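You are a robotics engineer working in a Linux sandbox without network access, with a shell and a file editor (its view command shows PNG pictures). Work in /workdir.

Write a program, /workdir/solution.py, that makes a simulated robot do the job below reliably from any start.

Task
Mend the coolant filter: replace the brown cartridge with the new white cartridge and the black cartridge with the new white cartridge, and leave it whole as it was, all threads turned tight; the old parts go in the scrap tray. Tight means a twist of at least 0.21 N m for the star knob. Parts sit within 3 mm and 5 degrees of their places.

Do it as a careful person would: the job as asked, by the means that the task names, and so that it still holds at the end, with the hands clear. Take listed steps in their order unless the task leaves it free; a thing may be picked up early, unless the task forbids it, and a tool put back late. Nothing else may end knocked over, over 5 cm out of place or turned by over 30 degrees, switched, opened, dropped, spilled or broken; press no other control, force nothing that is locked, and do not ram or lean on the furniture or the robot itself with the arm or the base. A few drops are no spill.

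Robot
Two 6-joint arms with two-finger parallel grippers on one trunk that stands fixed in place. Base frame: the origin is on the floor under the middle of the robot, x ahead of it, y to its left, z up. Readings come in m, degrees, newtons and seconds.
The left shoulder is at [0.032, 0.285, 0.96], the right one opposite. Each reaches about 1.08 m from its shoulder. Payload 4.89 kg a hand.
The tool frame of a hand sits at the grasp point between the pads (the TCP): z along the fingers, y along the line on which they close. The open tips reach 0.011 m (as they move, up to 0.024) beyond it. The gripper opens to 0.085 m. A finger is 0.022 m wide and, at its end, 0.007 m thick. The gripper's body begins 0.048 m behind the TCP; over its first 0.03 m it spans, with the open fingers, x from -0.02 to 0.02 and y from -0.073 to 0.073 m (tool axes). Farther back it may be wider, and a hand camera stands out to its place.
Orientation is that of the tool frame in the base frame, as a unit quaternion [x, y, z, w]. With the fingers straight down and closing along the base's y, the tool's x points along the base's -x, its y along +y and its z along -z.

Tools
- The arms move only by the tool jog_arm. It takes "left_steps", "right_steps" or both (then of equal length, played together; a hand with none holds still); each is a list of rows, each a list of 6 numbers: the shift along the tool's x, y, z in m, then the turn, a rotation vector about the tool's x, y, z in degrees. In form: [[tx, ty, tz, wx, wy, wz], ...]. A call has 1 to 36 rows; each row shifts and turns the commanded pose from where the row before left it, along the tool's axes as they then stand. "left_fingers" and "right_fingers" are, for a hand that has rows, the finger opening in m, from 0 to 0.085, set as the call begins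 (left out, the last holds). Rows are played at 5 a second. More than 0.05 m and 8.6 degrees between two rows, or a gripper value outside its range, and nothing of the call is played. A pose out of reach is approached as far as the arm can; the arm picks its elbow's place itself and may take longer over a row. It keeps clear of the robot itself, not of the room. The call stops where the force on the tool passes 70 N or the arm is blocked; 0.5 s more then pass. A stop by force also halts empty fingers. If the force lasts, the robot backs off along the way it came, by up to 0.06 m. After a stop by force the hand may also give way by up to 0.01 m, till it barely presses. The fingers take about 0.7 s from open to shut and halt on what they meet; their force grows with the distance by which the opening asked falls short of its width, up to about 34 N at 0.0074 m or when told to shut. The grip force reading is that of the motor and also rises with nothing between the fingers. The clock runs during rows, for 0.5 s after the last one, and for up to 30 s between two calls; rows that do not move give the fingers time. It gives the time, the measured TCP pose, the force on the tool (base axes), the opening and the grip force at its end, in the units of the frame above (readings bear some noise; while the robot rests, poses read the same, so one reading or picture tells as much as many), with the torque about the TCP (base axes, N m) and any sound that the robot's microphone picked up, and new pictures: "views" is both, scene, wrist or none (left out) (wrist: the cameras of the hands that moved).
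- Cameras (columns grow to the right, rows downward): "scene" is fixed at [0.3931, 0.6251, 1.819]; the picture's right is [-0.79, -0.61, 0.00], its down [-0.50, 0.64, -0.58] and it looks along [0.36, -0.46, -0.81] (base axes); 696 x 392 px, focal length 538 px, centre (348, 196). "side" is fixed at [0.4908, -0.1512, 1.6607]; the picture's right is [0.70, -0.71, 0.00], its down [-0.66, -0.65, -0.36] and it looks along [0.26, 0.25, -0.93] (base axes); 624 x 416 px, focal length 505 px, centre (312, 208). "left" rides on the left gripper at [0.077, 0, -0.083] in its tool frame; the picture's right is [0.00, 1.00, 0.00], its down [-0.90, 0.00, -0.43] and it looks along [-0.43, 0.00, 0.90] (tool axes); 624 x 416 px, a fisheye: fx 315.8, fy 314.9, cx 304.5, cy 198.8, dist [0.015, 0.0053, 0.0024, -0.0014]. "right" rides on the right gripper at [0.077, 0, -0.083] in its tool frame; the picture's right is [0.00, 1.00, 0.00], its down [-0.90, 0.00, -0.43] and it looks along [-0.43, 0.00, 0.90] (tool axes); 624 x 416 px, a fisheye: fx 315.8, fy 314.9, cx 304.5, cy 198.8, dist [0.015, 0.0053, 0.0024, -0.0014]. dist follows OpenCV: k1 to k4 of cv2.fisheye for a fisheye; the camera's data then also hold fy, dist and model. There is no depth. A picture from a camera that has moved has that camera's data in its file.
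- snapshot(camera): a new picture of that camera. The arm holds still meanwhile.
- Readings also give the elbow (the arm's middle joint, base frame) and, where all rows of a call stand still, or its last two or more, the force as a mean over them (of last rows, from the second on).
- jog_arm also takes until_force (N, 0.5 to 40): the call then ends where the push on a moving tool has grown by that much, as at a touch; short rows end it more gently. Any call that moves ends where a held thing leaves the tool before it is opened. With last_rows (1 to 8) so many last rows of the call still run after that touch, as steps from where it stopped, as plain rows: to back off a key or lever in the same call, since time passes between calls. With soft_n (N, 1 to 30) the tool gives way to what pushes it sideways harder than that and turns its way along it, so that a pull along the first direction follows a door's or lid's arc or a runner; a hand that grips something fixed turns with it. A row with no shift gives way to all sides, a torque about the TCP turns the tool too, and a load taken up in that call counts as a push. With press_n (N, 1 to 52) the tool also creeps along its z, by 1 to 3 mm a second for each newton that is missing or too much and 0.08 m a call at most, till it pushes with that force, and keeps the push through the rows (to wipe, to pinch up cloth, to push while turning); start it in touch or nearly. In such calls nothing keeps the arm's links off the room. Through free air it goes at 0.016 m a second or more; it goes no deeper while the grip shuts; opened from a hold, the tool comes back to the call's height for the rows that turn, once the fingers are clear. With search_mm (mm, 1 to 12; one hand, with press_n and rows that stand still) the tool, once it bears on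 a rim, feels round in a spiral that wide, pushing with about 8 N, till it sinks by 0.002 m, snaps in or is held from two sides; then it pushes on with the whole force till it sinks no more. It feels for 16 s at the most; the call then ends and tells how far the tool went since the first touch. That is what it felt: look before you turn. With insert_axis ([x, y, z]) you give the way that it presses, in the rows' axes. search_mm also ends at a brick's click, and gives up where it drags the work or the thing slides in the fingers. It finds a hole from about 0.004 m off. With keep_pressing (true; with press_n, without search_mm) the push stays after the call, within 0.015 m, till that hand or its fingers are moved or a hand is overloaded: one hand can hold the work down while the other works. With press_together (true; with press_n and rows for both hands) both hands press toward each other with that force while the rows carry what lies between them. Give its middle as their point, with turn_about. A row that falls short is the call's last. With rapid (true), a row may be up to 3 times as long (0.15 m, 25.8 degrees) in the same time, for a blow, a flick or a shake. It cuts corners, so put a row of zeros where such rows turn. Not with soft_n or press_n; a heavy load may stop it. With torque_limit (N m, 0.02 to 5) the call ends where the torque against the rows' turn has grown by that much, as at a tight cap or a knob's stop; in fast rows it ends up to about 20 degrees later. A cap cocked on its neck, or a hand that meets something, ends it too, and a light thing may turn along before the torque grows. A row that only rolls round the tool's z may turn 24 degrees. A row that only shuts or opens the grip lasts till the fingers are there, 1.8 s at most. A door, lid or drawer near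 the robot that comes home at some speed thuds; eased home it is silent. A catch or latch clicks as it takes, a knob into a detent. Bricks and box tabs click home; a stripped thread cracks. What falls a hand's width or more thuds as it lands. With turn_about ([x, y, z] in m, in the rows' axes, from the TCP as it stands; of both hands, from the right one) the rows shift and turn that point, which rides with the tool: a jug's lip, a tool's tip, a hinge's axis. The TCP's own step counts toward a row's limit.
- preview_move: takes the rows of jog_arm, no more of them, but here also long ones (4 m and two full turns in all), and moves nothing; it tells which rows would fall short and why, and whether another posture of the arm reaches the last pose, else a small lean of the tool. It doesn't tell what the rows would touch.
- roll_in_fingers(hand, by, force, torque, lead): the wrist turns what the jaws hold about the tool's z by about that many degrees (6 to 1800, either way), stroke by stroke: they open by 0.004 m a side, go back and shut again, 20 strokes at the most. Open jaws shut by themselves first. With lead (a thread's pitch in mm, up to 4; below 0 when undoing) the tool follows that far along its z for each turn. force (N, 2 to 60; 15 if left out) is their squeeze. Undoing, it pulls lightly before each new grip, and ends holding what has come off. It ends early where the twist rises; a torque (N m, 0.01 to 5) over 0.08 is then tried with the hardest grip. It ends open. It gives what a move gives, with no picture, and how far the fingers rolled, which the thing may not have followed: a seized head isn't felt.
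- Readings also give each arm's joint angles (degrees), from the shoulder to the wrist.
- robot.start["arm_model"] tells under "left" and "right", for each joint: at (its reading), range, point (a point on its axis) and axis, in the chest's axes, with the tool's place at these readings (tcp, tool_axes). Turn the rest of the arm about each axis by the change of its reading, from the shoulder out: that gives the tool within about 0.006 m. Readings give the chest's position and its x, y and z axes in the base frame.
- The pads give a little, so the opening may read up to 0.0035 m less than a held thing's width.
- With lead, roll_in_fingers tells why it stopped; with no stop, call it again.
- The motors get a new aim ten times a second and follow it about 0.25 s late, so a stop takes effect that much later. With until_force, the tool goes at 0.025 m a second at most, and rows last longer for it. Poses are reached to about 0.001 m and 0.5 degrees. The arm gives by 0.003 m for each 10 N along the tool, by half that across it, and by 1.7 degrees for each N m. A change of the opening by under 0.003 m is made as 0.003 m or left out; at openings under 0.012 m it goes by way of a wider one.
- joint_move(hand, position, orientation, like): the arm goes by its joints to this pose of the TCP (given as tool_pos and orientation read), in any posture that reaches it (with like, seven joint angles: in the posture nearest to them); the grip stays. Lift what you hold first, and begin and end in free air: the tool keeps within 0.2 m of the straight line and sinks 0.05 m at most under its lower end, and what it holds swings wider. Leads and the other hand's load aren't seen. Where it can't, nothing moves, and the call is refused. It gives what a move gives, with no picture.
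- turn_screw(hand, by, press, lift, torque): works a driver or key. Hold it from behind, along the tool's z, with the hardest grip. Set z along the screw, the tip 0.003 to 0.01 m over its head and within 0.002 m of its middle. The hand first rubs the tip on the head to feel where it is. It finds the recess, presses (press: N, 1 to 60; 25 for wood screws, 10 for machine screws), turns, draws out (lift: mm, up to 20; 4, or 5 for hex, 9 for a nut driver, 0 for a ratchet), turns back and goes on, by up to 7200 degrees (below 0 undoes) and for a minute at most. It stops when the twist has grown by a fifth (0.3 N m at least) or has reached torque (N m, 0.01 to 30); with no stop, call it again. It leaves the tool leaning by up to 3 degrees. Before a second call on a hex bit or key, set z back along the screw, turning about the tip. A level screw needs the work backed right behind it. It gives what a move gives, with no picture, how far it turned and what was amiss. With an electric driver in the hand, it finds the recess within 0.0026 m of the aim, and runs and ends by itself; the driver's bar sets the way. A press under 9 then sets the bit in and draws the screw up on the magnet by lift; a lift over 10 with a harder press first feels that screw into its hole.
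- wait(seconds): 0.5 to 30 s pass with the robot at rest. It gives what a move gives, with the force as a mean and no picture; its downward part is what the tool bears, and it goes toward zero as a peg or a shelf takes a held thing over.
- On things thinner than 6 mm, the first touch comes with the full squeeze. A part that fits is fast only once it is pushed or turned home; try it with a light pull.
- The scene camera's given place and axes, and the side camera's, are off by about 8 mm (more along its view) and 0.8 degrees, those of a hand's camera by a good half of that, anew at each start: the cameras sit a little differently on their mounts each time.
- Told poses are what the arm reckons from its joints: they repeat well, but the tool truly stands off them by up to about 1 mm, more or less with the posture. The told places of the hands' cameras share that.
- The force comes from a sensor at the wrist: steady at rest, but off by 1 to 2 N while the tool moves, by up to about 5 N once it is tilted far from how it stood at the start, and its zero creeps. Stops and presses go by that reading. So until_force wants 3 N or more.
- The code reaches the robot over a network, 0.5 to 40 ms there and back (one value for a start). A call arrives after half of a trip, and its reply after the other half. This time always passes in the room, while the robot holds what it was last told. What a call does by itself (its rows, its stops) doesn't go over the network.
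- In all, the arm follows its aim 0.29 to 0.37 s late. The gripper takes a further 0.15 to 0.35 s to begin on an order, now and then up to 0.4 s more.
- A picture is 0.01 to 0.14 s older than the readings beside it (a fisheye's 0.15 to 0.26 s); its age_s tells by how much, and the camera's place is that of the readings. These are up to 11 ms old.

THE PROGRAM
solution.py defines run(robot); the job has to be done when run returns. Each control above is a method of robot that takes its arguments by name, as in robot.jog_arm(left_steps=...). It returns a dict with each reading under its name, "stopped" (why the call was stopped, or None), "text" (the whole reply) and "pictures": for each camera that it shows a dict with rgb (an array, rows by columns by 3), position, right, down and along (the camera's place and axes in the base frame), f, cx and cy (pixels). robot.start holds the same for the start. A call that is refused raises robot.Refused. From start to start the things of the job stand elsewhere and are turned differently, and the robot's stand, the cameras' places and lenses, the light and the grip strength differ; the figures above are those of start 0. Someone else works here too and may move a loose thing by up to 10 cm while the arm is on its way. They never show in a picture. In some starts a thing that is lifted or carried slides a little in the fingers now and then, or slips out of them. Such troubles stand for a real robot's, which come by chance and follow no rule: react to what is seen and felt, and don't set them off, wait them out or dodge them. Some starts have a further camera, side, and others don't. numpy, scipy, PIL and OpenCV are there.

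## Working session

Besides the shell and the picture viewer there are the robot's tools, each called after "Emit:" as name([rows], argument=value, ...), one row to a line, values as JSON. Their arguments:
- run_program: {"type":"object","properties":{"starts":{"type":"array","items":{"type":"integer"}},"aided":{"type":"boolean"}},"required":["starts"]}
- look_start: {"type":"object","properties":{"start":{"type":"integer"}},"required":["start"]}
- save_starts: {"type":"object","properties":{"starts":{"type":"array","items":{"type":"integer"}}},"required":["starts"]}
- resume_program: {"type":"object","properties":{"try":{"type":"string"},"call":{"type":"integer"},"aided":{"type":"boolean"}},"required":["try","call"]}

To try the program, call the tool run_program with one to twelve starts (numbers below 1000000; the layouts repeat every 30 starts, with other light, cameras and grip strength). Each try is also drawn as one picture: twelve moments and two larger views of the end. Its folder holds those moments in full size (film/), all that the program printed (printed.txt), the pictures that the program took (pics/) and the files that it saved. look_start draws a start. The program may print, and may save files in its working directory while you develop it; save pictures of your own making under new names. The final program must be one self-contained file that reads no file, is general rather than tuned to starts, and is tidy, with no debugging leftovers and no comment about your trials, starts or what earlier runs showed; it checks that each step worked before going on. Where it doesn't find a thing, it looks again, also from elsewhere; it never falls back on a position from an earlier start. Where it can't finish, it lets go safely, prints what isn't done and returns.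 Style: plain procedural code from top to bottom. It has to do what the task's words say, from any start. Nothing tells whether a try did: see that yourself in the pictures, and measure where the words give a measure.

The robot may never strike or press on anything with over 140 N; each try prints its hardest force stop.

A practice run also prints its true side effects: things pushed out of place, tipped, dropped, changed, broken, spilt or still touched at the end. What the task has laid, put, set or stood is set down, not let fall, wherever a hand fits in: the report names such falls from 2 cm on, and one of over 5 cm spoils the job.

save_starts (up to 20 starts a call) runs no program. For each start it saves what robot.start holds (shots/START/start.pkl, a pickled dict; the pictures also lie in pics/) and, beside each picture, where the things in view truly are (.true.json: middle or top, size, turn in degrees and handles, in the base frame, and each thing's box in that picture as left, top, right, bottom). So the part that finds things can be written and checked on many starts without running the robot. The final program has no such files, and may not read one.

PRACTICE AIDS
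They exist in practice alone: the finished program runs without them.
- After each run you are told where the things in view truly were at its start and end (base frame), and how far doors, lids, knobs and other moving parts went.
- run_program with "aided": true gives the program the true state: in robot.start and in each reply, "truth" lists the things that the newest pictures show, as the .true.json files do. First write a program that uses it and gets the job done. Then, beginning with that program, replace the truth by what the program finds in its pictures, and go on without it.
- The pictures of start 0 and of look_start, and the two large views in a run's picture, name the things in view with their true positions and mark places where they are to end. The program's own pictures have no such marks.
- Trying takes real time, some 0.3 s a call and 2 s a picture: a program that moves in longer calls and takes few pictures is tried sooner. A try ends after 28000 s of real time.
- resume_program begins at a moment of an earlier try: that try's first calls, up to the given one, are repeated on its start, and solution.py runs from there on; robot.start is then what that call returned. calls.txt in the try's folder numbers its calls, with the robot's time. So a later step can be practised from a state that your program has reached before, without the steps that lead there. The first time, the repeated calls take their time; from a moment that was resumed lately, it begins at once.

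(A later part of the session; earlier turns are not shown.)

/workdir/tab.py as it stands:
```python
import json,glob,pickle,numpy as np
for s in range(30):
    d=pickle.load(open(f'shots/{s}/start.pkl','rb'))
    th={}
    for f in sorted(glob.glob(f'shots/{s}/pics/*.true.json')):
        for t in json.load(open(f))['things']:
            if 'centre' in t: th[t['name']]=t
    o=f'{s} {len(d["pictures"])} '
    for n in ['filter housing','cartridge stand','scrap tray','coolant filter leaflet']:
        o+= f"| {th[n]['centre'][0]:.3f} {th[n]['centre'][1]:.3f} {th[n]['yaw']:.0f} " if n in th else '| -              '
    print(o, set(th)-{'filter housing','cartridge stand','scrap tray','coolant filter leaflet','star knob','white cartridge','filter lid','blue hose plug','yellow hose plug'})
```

```bash
cd /workdir && ls && ls dev runs && cat dev/base.py && cat dev/e9.py && cat dev/mont.py
```

```text
dev
pics
runs
shots
solution.py
start0
tab.py
v
dev:
base.py
e1.py
e2.py
e3.py
e4.py
e5.py
e6.py
e7.py
e8.py
e9.py
mont.py

runs:
003_start0
004_start0
005_start0
006_start0
007_start0
008_start0
009_start0
009_start1
009_start2
009_start3
009_start4
009_start7
010_start0
010_start11
010_start2
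010_start28
010_start5
011_start0
012_start25
012_start26
012_start28
012_start3
012_start5
import numpy as np, pickle
from scipy.spatial.transform import Rotation as Rot
S = {}
CMD = {}
def upd(r):
    S['r'] = r
    return r
def axes(q):
    return Rot.from_rotvec(np.radians([q[5], -q[4], 0])).as_matrix() @ Rot.from_euler('z', q[3], degrees=True).as_matrix() @ np.diag([-1., 1, -1])
def measured(h, near=0.0):
    r = S['r']; R = Rot.from_quat(r[h+'_orientation']).as_matrix()
    z = R[:, 2]; s = np.hypot(z[0], z[1])
    lean = np.degrees(np.arctan2(s, -z[2]))*z[:2]/max(s, 1e-9)
    Y = Rot.from_rotvec(np.radians([lean[1], -lean[0], 0])).as_matrix().T @ R
    yaw = np.degrees(np.arctan2(-Y[0, 1], Y[1, 1]))
    return np.array([*r[h+'_tool_pos'], near+(yaw-near+180) % 360-180, *lean])
def init(robot):
    S['robot'] = robot; upd(robot.start if 'left_tool_pos' in robot.start else robot.wait(seconds=0.5))
    for h in ('left', 'right'):
        j = S['r'][h+'_joint angles']
        CMD[h] = measured(h, j[6]-j[0] if h == 'left' else j[0]-j[6])
def go(h, q, fingers=None, step=0.045, pre=0, post=0, quiet=False, tag='', **kw):
    q0 = CMD[h]; q = np.array([*q, *q0[len(q):]], float); d = q-q0
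    roll = np.abs(d[4:]).max() < 1e-6 and np.linalg.norm(d[:2]) < 1e-6 and abs(d[2]) < 0.003
    n = int(np.ceil(max(np.linalg.norm(d[:3])/step, (abs(d[3])+np.linalg.norm(d[4:]))/(kw.pop('turn', 23.5) if roll else 8.3))))
    rows = [[0.]*6]*pre
    for i in range(n):
        a, b = q0+d*i/n, q0+d*(i+1)/n; A = axes(a)
        rows.append([*map(float, A.T @ (b-a)[:3]), *map(float, Rot.from_matrix(A.T @ axes(b)).as_rotvec(degrees=True))])
    rows += [[0.]*6]*post
    if not rows: rows = [[0.]*6]
    if fingers is not None: kw[h+'_fingers'] = fingers
    for i in range(0, len(rows), 36):
        r = upd(S['robot'].jog_arm(**{h+'_steps': rows[i:i+36]}, **kw))
        if r['stopped']: break
    m = measured(h, q[3] if not r['stopped'] else (q0[3]+q[3])/2)
    CMD[h] = q
    if r['stopped']:
        if "row's line" in r['stopped'] and np.linalg.norm(d[:3]) > 0.003: CMD[h] = q0+d*((m-q0)[:3] @ d[:3])/(d[:3] @ d[:3])
        else: CMD[h] = m
    elif 'press_n' in kw: CMD[h] = q.copy(); CMD[h][2] = m[2]
    e = m-CMD[h]
    extra = [l for l in r['text'].split('\n') if not l.startswith(('left_', 'right_', 'chest', 't:', 'stopped')) and 'joints allow' not in l]
    if not quiet or extra: print(f"{r['t']:.1f} {tag} {h[0]} at {m[:3].round(4)} {m[3]:.1f} e {(e[:3]*1000).round(1)} {e[3:].round(1)} F {r.get(h+'_mean force', r[h+'_force'])} Tz {r[h+'_ft_torque'][2]} w {r[h+'_gripper_width']} {(r['stopped'] or '')[:130]}", *extra)
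    return r
def by(h, d, **kw):
    return go(h, CMD[h]+np.array([*d, *[0]*(6-len(d))]), **kw)
def grip(h, w, **kw):
    return by(h, [0], fingers=w, tag='grip', **kw)
def snap(h, name):
    r = {**S['r'], **S['robot'].snapshot(camera=h)}
    pickle.dump(r, open(name+'.pkl', 'wb'))
    return r
def truth(r, name):
    return [t for t in r['truth'] if name in t['name'] and 'centre' in t]
def tell(r, *names):
    for n in names:
        for t in truth(r, n): print('   T', t['name'], t['centre'], t['size'], t['yaw'], t['tilt'], t['foot_top_z'])
def stretch(h, q):
    s = 1 if h == 'left' else -1
    z = axes(q)[:, 2]; w = q[:3]-0.242*z-[0.06, 0.42*s, 0.96]
    az = np.arctan2(w[1], w[0])+s*np.arcsin(0.134/np.hypot(w[0], w[1]))
    n = np.array([-np.sin(az), np.cos(az), 0]); a = np.cross(z, n); w = w-0.1*a/np.linalg.norm(a)
    return np.linalg.norm(w-n*(w@n)), np.degrees(az)
def inreach(h, q):
    q = np.array(q, float); az = np.radians(stretch(h, q)[1])
    while stretch(h, q)[0] > 0.812: q[4:] += [np.cos(az), np.sin(az)]
    return q
def look(h, q, name):
    go(h, inreach(h, q), post=2, quiet=True); snap(h, name)
def run(robot):
    init(robot)
    H = truth(robot.start, 'housing')[0]; c = np.array(H['centre'][:2]); yaw = H['yaw']+90
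    look('left', [0.68, 0.22, 1.05, 0, 0, 0], 'sl'); look('right', [0.68, -0.22, 1.05, 0, 0, 0], 'sr')
    ks = sorted([t['centre'] for t in truth(robot.start, 'knob')], key=lambda p: -p[1])
    for h, s in (('left', 1), ('right', -1)):
        go('right' if s > 0 else 'left', [0.55, -0.33*s, 1.05, 0, 0, 0], quiet=True)
        az = stretch(h, np.array([*c, 0.93, 0, 0, 0]))[1]
        for i, a in enumerate((0, -110, 110)):
            look(h, [*c, 0.93, az+a, 0, 0], f'c{h[0]}{i}')
        k = ks[s < 0]
        look(h, [k[0], k[1], 0.92, az, 0, 0], f'k{h[0]}')
        q = inreach(h, [k[0], k[1], 0.90, az, 0, 0]); out = ''
        for i in range(4):
            CMD[h] = measured(h, az); go(h, q, quiet=True); out += str(((measured(h, az)-q)[:3]*1000).round(1))
        print(h, S['r'][h+'_joint angles'][3], q[4:].round(1), out)
        by(h, [0, 0, 0.03], quiet=True)
        if s > 0:
            w = truth(robot.start, 'white')[0]['centre']
            look(h, [w[0], w[1], 0.95, 0, 0, 0], 'w0'); look(h, [w[0], w[1], 0.89, 0, 0, 0], 'w1')
        else:
            look(h, [0.75, -0.2, 0.95, 0, 0, 0], 't0')
            for i, w in enumerate((0.06, 0.044, 0.028, 0.0)):
                go(h, [0.68, -0.1, 0.95, 0, 0, 0], fingers=w, post=5, quiet=True); snap(h, f'f{i}')
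import sys,pickle,numpy as np
from PIL import Image
def load(f):
    if f.endswith('.pkl'):
        d=pickle.load(open(f,'rb')); return Image.fromarray(list(d['pictures'].values())[0]['rgb'])
    return Image.open(f).convert('RGB')
out=sys.argv[1]; cols=int(sys.argv[2]); sc=float(sys.argv[3]); fs=sys.argv[4:]
crop=None
if ',' in fs[0]: crop=tuple(map(int,fs[0].split(','))); fs=fs[1:]
ims=[load(f) for f in fs]
if crop: ims=[i.crop(crop) for i in ims]
ims=[i.resize((int(i.width*sc),int(i.height*sc)),Image.LANCZOS) for i in ims]
w=max(i.width for i in ims);h=max(i.height for i in ims)
W=Image.new('RGB',(w*cols,h*((len(ims)+cols-1)//cols)))
for k,i in enumerate(ims): W.paste(i,((k%cols)*w,(k//cols)*h))
W.save(out)
```

```bash
cd /workdir && python3 tab.py 2>/dev/null | head -70; ls runs/012_start3; cat shots/0/pics/000_scene.true.json | head -c 4000
```

```text
0 4 | 0.799 0.016 -64 | 0.776 0.241 -122 | 0.758 -0.207 -89 | -               set()
1 4 | 0.868 0.011 -65 | 0.796 0.275 -121 | 0.855 -0.209 -84 | -               set()
2 4 | 0.855 0.031 -70 | 0.829 0.241 -103 | 0.796 -0.208 -99 | -               set()
3 4 | 0.712 0.049 -34 | 0.836 0.262 -81 | 0.715 -0.148 -84 | -               set()
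4 4 | 0.823 0.066 -89 | 0.809 0.299 -107 | -              | -               set()
5 4 | 0.891 0.084 -100 | -              | -              | -               set()
6 4 | 0.700 0.036 -121 | 0.795 0.271 -99 | 0.737 -0.200 -96 | 0.970 -0.030 -92  set()
7 4 | 0.865 0.005 -69 | -              | 0.812 -0.196 -89 | -               set()
8 4 | 0.853 0.062 -106 | 0.780 0.272 -102 | 0.817 -0.170 -96 | -               set()
9 4 | 0.784 0.005 -77 | 0.749 0.211 -116 | 0.654 -0.213 -84 | -               set()
10 4 | 0.692 0.096 -33 | 0.729 0.313 -64 | 0.664 -0.148 -104 | -               set()
11 4 | 0.830 0.078 -117 | -              | 0.703 -0.143 -97 | -               set()
12 4 | 0.733 -0.035 -53 | 0.777 0.148 -94 | 0.756 -0.251 -77 | -               set()
13 4 | 0.705 0.016 -95 | 0.789 0.289 -79 | -              | -               set()
14 4 | 0.746 -0.084 -49 | -              | 0.744 -0.304 -102 | -               set()
15 4 | 0.859 0.007 -66 | -              | 0.867 -0.207 -80 | -               set()
16 4 | 0.813 0.045 -83 | 0.908 0.248 -116 | 0.853 -0.162 -97 | -               set()
17 4 | 0.695 0.087 -93 | -              | 0.803 -0.122 -101 | -               set()
18 4 | 0.795 0.019 -110 | 0.836 0.246 -64 | 0.717 -0.214 -97 | -               set()
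19 4 | 0.828 -0.015 -55 | 0.771 0.231 -71 | 0.786 -0.244 -83 | -               set()
20 4 | 0.761 -0.100 -59 | 0.789 0.176 -114 | 0.791 -0.306 -96 | -               set()
21 4 | 0.867 0.013 -104 | 0.827 0.216 -86 | 0.798 -0.183 -88 | -               set()
22 4 | 0.783 0.055 -55 | 0.809 0.332 -74 | 0.836 -0.148 -93 | -               set()
23 4 | 0.764 0.060 -78 | 0.753 0.264 -117 | 0.689 -0.147 -88 | -               set()
24 4 | 0.731 0.006 -53 | 0.725 0.210 -87 | 0.707 -0.219 -90 | 0.967 -0.052 -93  set()
25 4 | 0.813 0.020 -37 | 0.825 0.217 -79 | 0.764 -0.226 -56 | -               set()
26 4 | 0.871 -0.077 -51 | -              | 0.807 -0.279 -96 | -               set()
27 4 | 0.797 0.005 -94 | 0.884 0.218 -86 | 0.840 -0.214 -92 | -               set()
28 4 | 0.797 0.011 -65 | -              | 0.851 -0.210 -79 | -               set()
29 4 | 0.842 0.034 -141 | 0.894 0.207 -92 | 0.875 -0.188 -93 | -               set()
calls.txt
cl0.pkl
cl1.pkl
cl2.pkl
cr0.pkl
cr1.pkl
cr2.pkl
f0.pkl
f1.pkl
f2.pkl
f3.pkl
film
film.png
kl.pkl
kr.pkl
pics
printed.txt
sl.pkl
solution.py
sr.pkl
t0.pkl
w0.pkl
w1.pkl
{"time_s": 0.0, "things": [{"name": "filter housing", "centre": [0.799, 0.016, 0.793], "size": [0.2, 0.11, 0.107], "yaw": -64.0, "tilt": 0, "foot_top_z": [0.74, 0.846], "box": [333, 171, 392, 250]}, {"name": "white cartridge", "centre": [0.743, 0.261, 0.788], "size": [0.042, 0.042, 0.082], "yaw": -122.0, "tilt": 0, "foot_top_z": [0.747, 0.829], "box": [306, 274, 326, 303]}, {"name": "white cartridge", "centre": [0.808, 0.221, 0.788], "size": [0.042, 0.042, 0.082], "yaw": -122.0, "tilt": 0, "foot_top_z": [0.747, 0.829], "box": [295, 245, 316, 273]}, {"name": "filter lid", "centre": [0.799, 0.016, 0.835], "size": [0.17, 0.058, 0.026], "yaw": -64.0, "tilt": 0, "foot_top_z": [0.822, 0.848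], "box": [346, 161, 383, 224]}, {"name": "star knob", "centre": [0.767, 0.081, 0.848], "size": [0.032, 0.028, 0.031], "yaw": -64.0, "tilt": 0, "foot_top_z": [0.832, 0.863], "box": [353, 202, 367, 218]}, {"name": "star knob", "centre": [0.831, -0.049, 0.848], "size": [0.032, 0.028, 0.031], "yaw": -64.0, "tilt": 0, "foot_top_z": [0.832, 0.863], "box": [365, 153, 378, 169]}, {"name": "scrap tray", "top": [0.758, -0.207, 0.746], "size": [0.124, 0.174], "yaw": -89.0}, {"name": "scrap tray", "centre": [0.758, -0.207, 0.759], "size": [0.13, 0.18, 0.038], "yaw": -89.0, "tilt": 0, "foot_top_z": [0.74, 0.777], "box": [387, 126, 443, 188]}, {"name": "cartridge stand", "centre": [0.776, 0.241, 0.749], "size": [0.08, 0.15, 0.018], "yaw": -122.0, "tilt": 0, "foot_top_z": [0.74, 0.758], "box": [285, 247, 339, 317]}]}
```

```bash
cd /workdir && python3 dev/mont.py v/a.png 3 1 runs/012_start3/{sl,sr,cl0,cl1,cl2,cr0,kl,w0,w1,t0,f0,f2}.pkl
```

```text
(no output)
```

View /workdir/v/a.png

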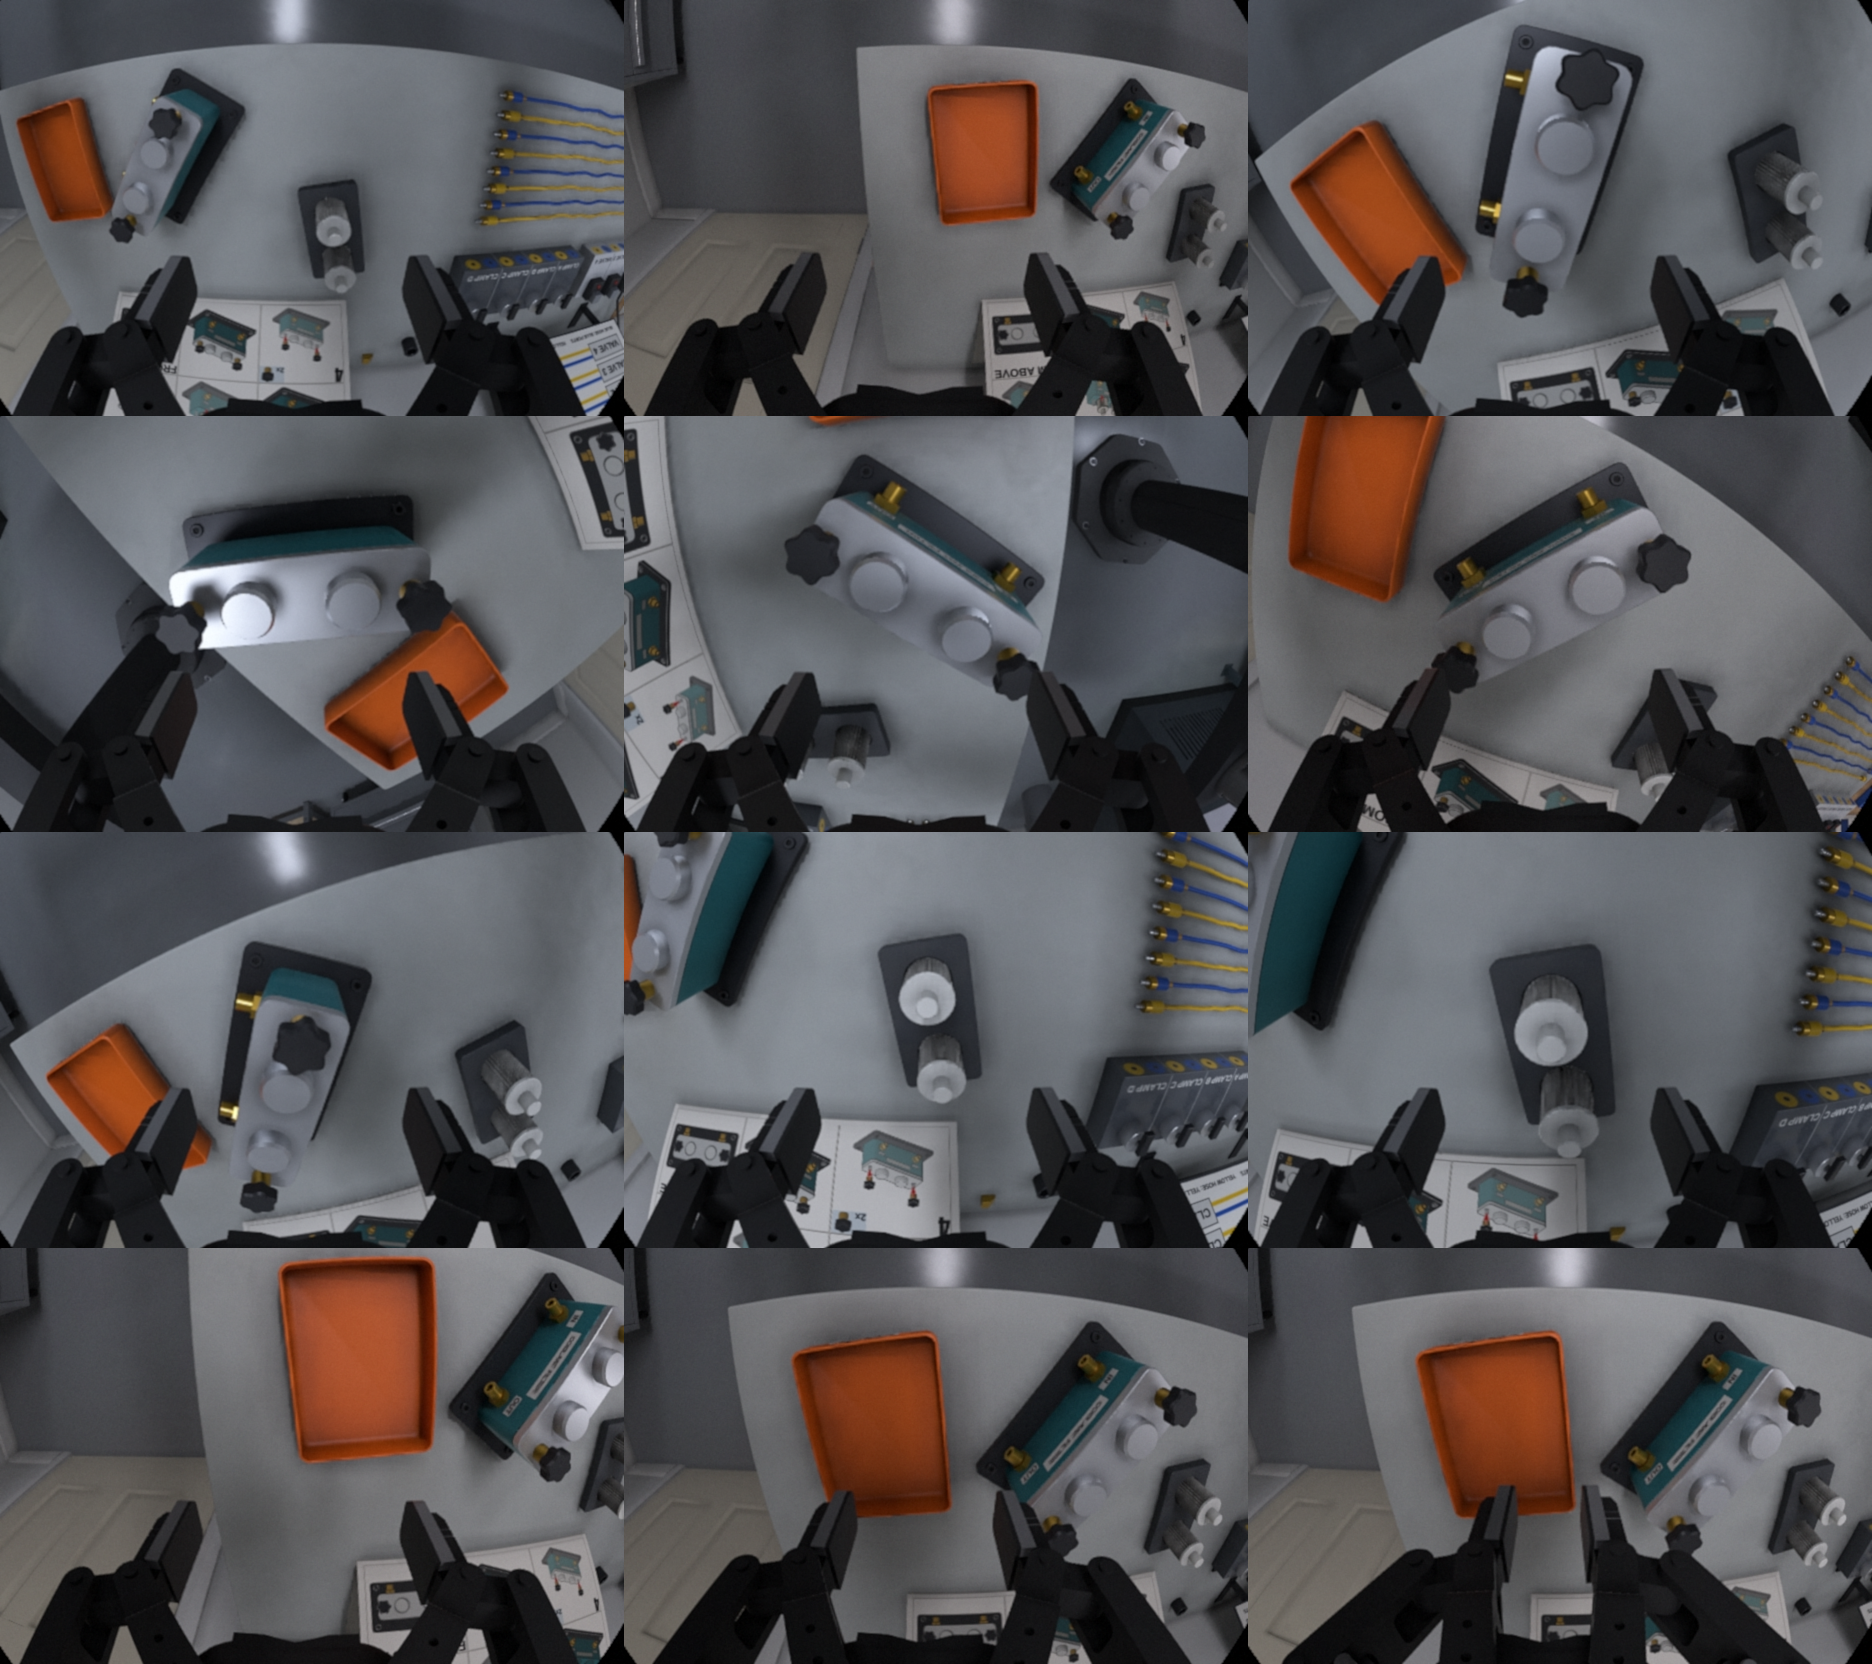

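```bash
cd /workdir && python3 dev/mont.py v/a.png 4 0.75 runs/012_start{5,25,26,28}/{sl,sr,cl0,w0}.pkl; python3 dev/mont.py v/b.png 6 0.5 shots/{0..29}/pics/000_left.png
```

```text
(no output)
```

View /workdir/v/a.png

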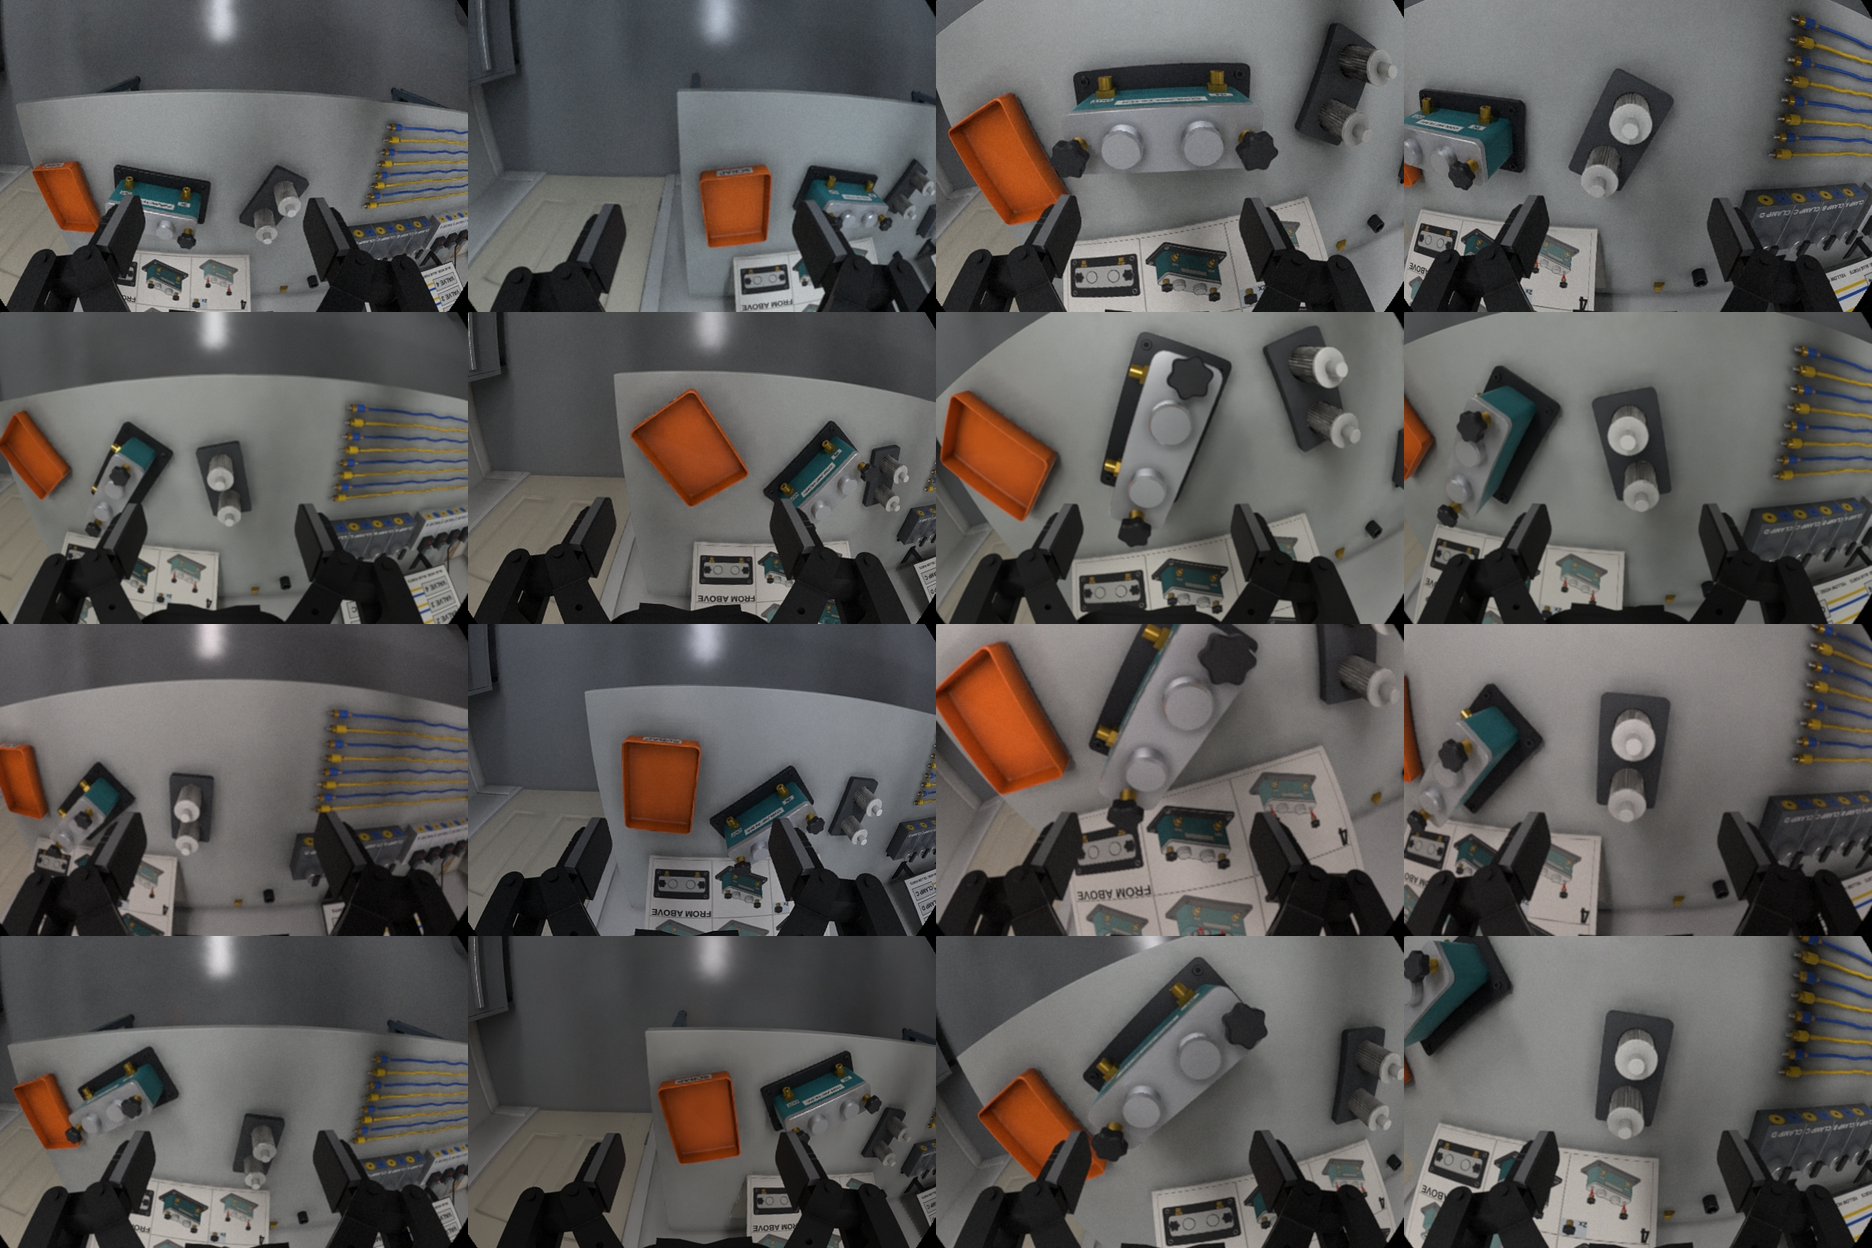

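View /workdir/v/b.png

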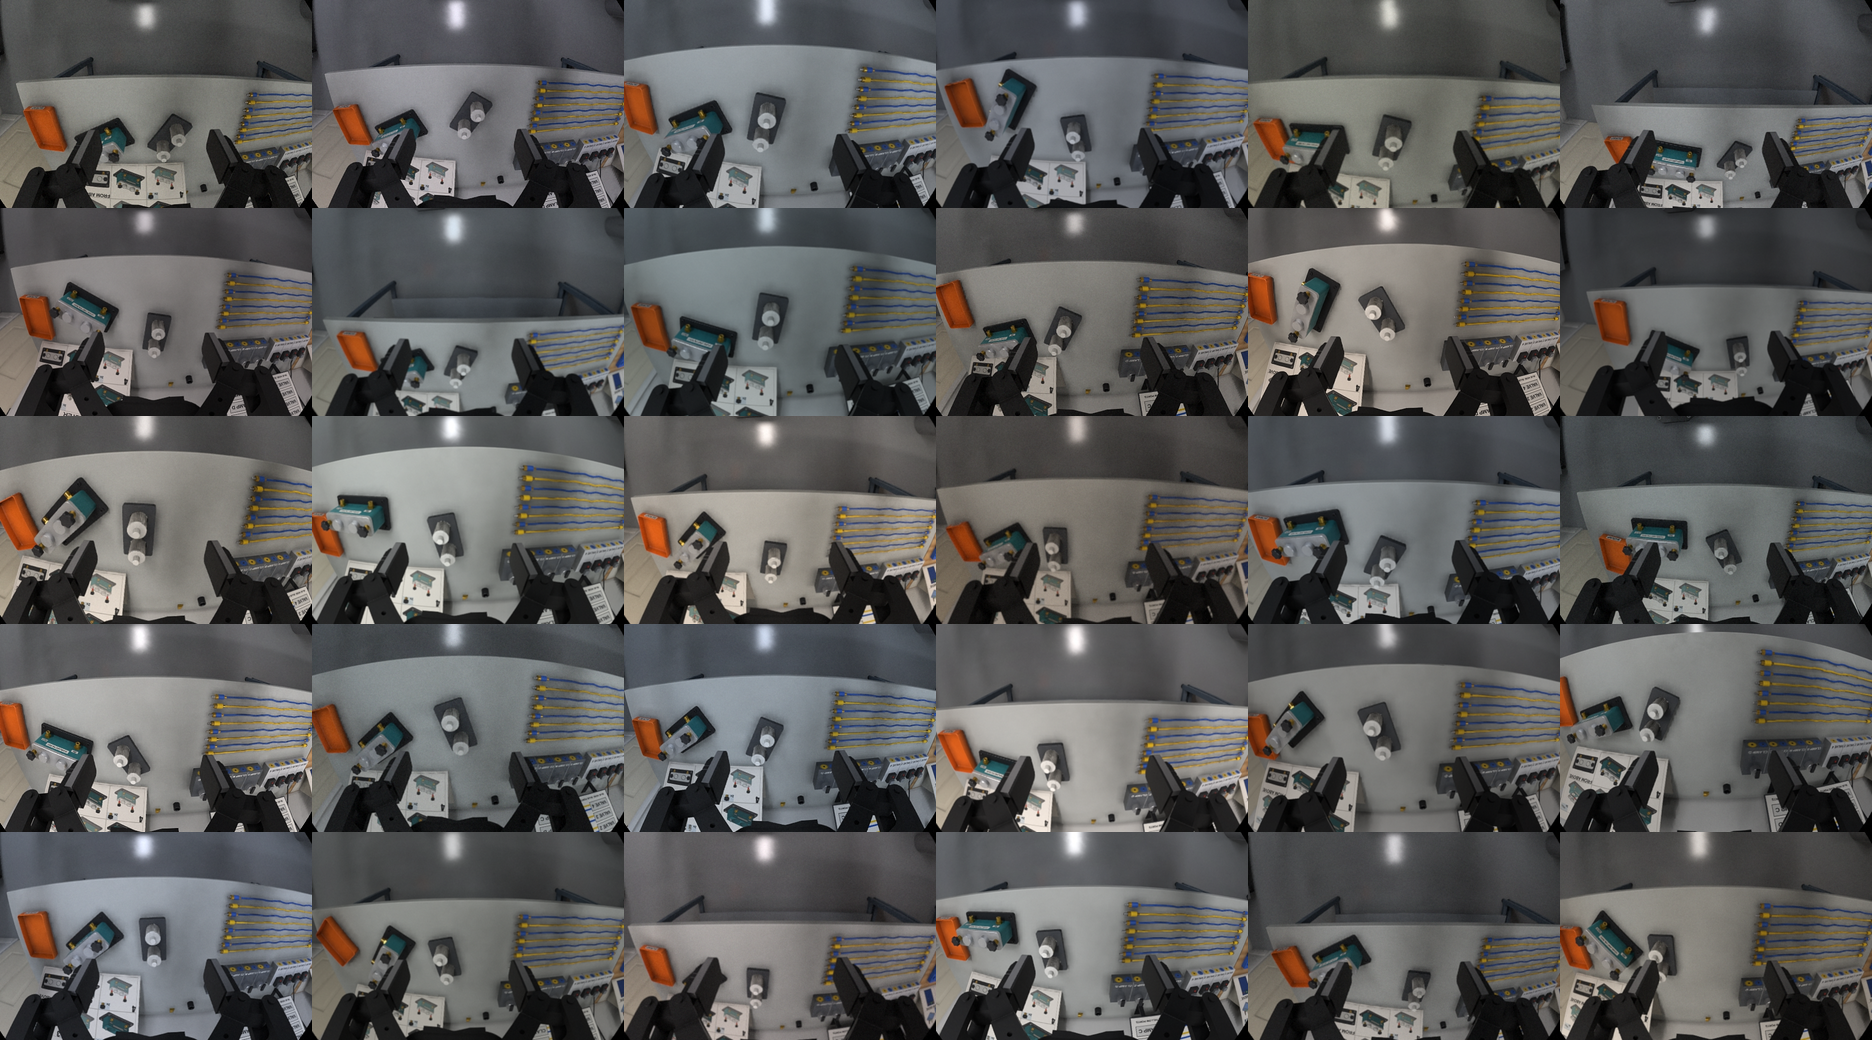

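```bash
cd /workdir && ls runs/006_start0 runs/007_start0 runs/008_start0 runs/011_start0; python3 dev/mont.py v/a.png 3 1 runs/006_start0/{lid0,lid2,lid4,open0,open1,kleft}.pkl runs/007_start0/{old0a,old0c,old1e,new0c,new1f,empty}.pkl
```

```text
runs/006_start0:
calls.txt
film
film.png
kleft.pkl
kright.pkl
lid0.pkl
lid1.pkl
lid2.pkl
lid3.pkl
lid4.pkl
lid5.pkl
open0.pkl
open1.pkl
pics
printed.txt
solution.py

runs/007_start0:
calls.txt
empty.pkl
film
film.png
lid4.pkl
new0a.pkl
new0b.pkl
new0c.pkl
new0d.pkl
new0e.pkl
new0f.pkl
new1a.pkl
new1b.pkl
new1c.pkl
new1d.pkl
new1e.pkl
new1f.pkl
old0a.pkl
old0b.pkl
old0c.pkl
old0d.pkl
old0e.pkl
old1a.pkl
old1b.pkl
old1c.pkl
old1d.pkl
old1e.pkl
pics
printed.txt
solution.py

runs/008_start0:
calls.txt
film
film.png
lid0.pkl
lid1.pkl
lid2.pkl
lid3.pkl
lid4.pkl
lid5.pkl
lid6.pkl
lid7.pkl
lid8.pkl
lid9.pkl
new0.pkl
new1.pkl
new2.pkl
new3.pkl
new4.pkl
new5.pkl
new6.pkl
new7.pkl
new8.pkl
new9.pkl
old0_0.pkl
old0_1.pkl
old0_2.pkl
old0_3.pkl
old0_4.pkl
old0_5.pkl
old0_6.pkl
old0_7.pkl
pics
printed.txt
solution.py

runs/011_start0:
calls.txt
film
film.png
k.pkl
l.pkl
l2.pkl
l3.pkl
pics
printed.txt
solution.py
```

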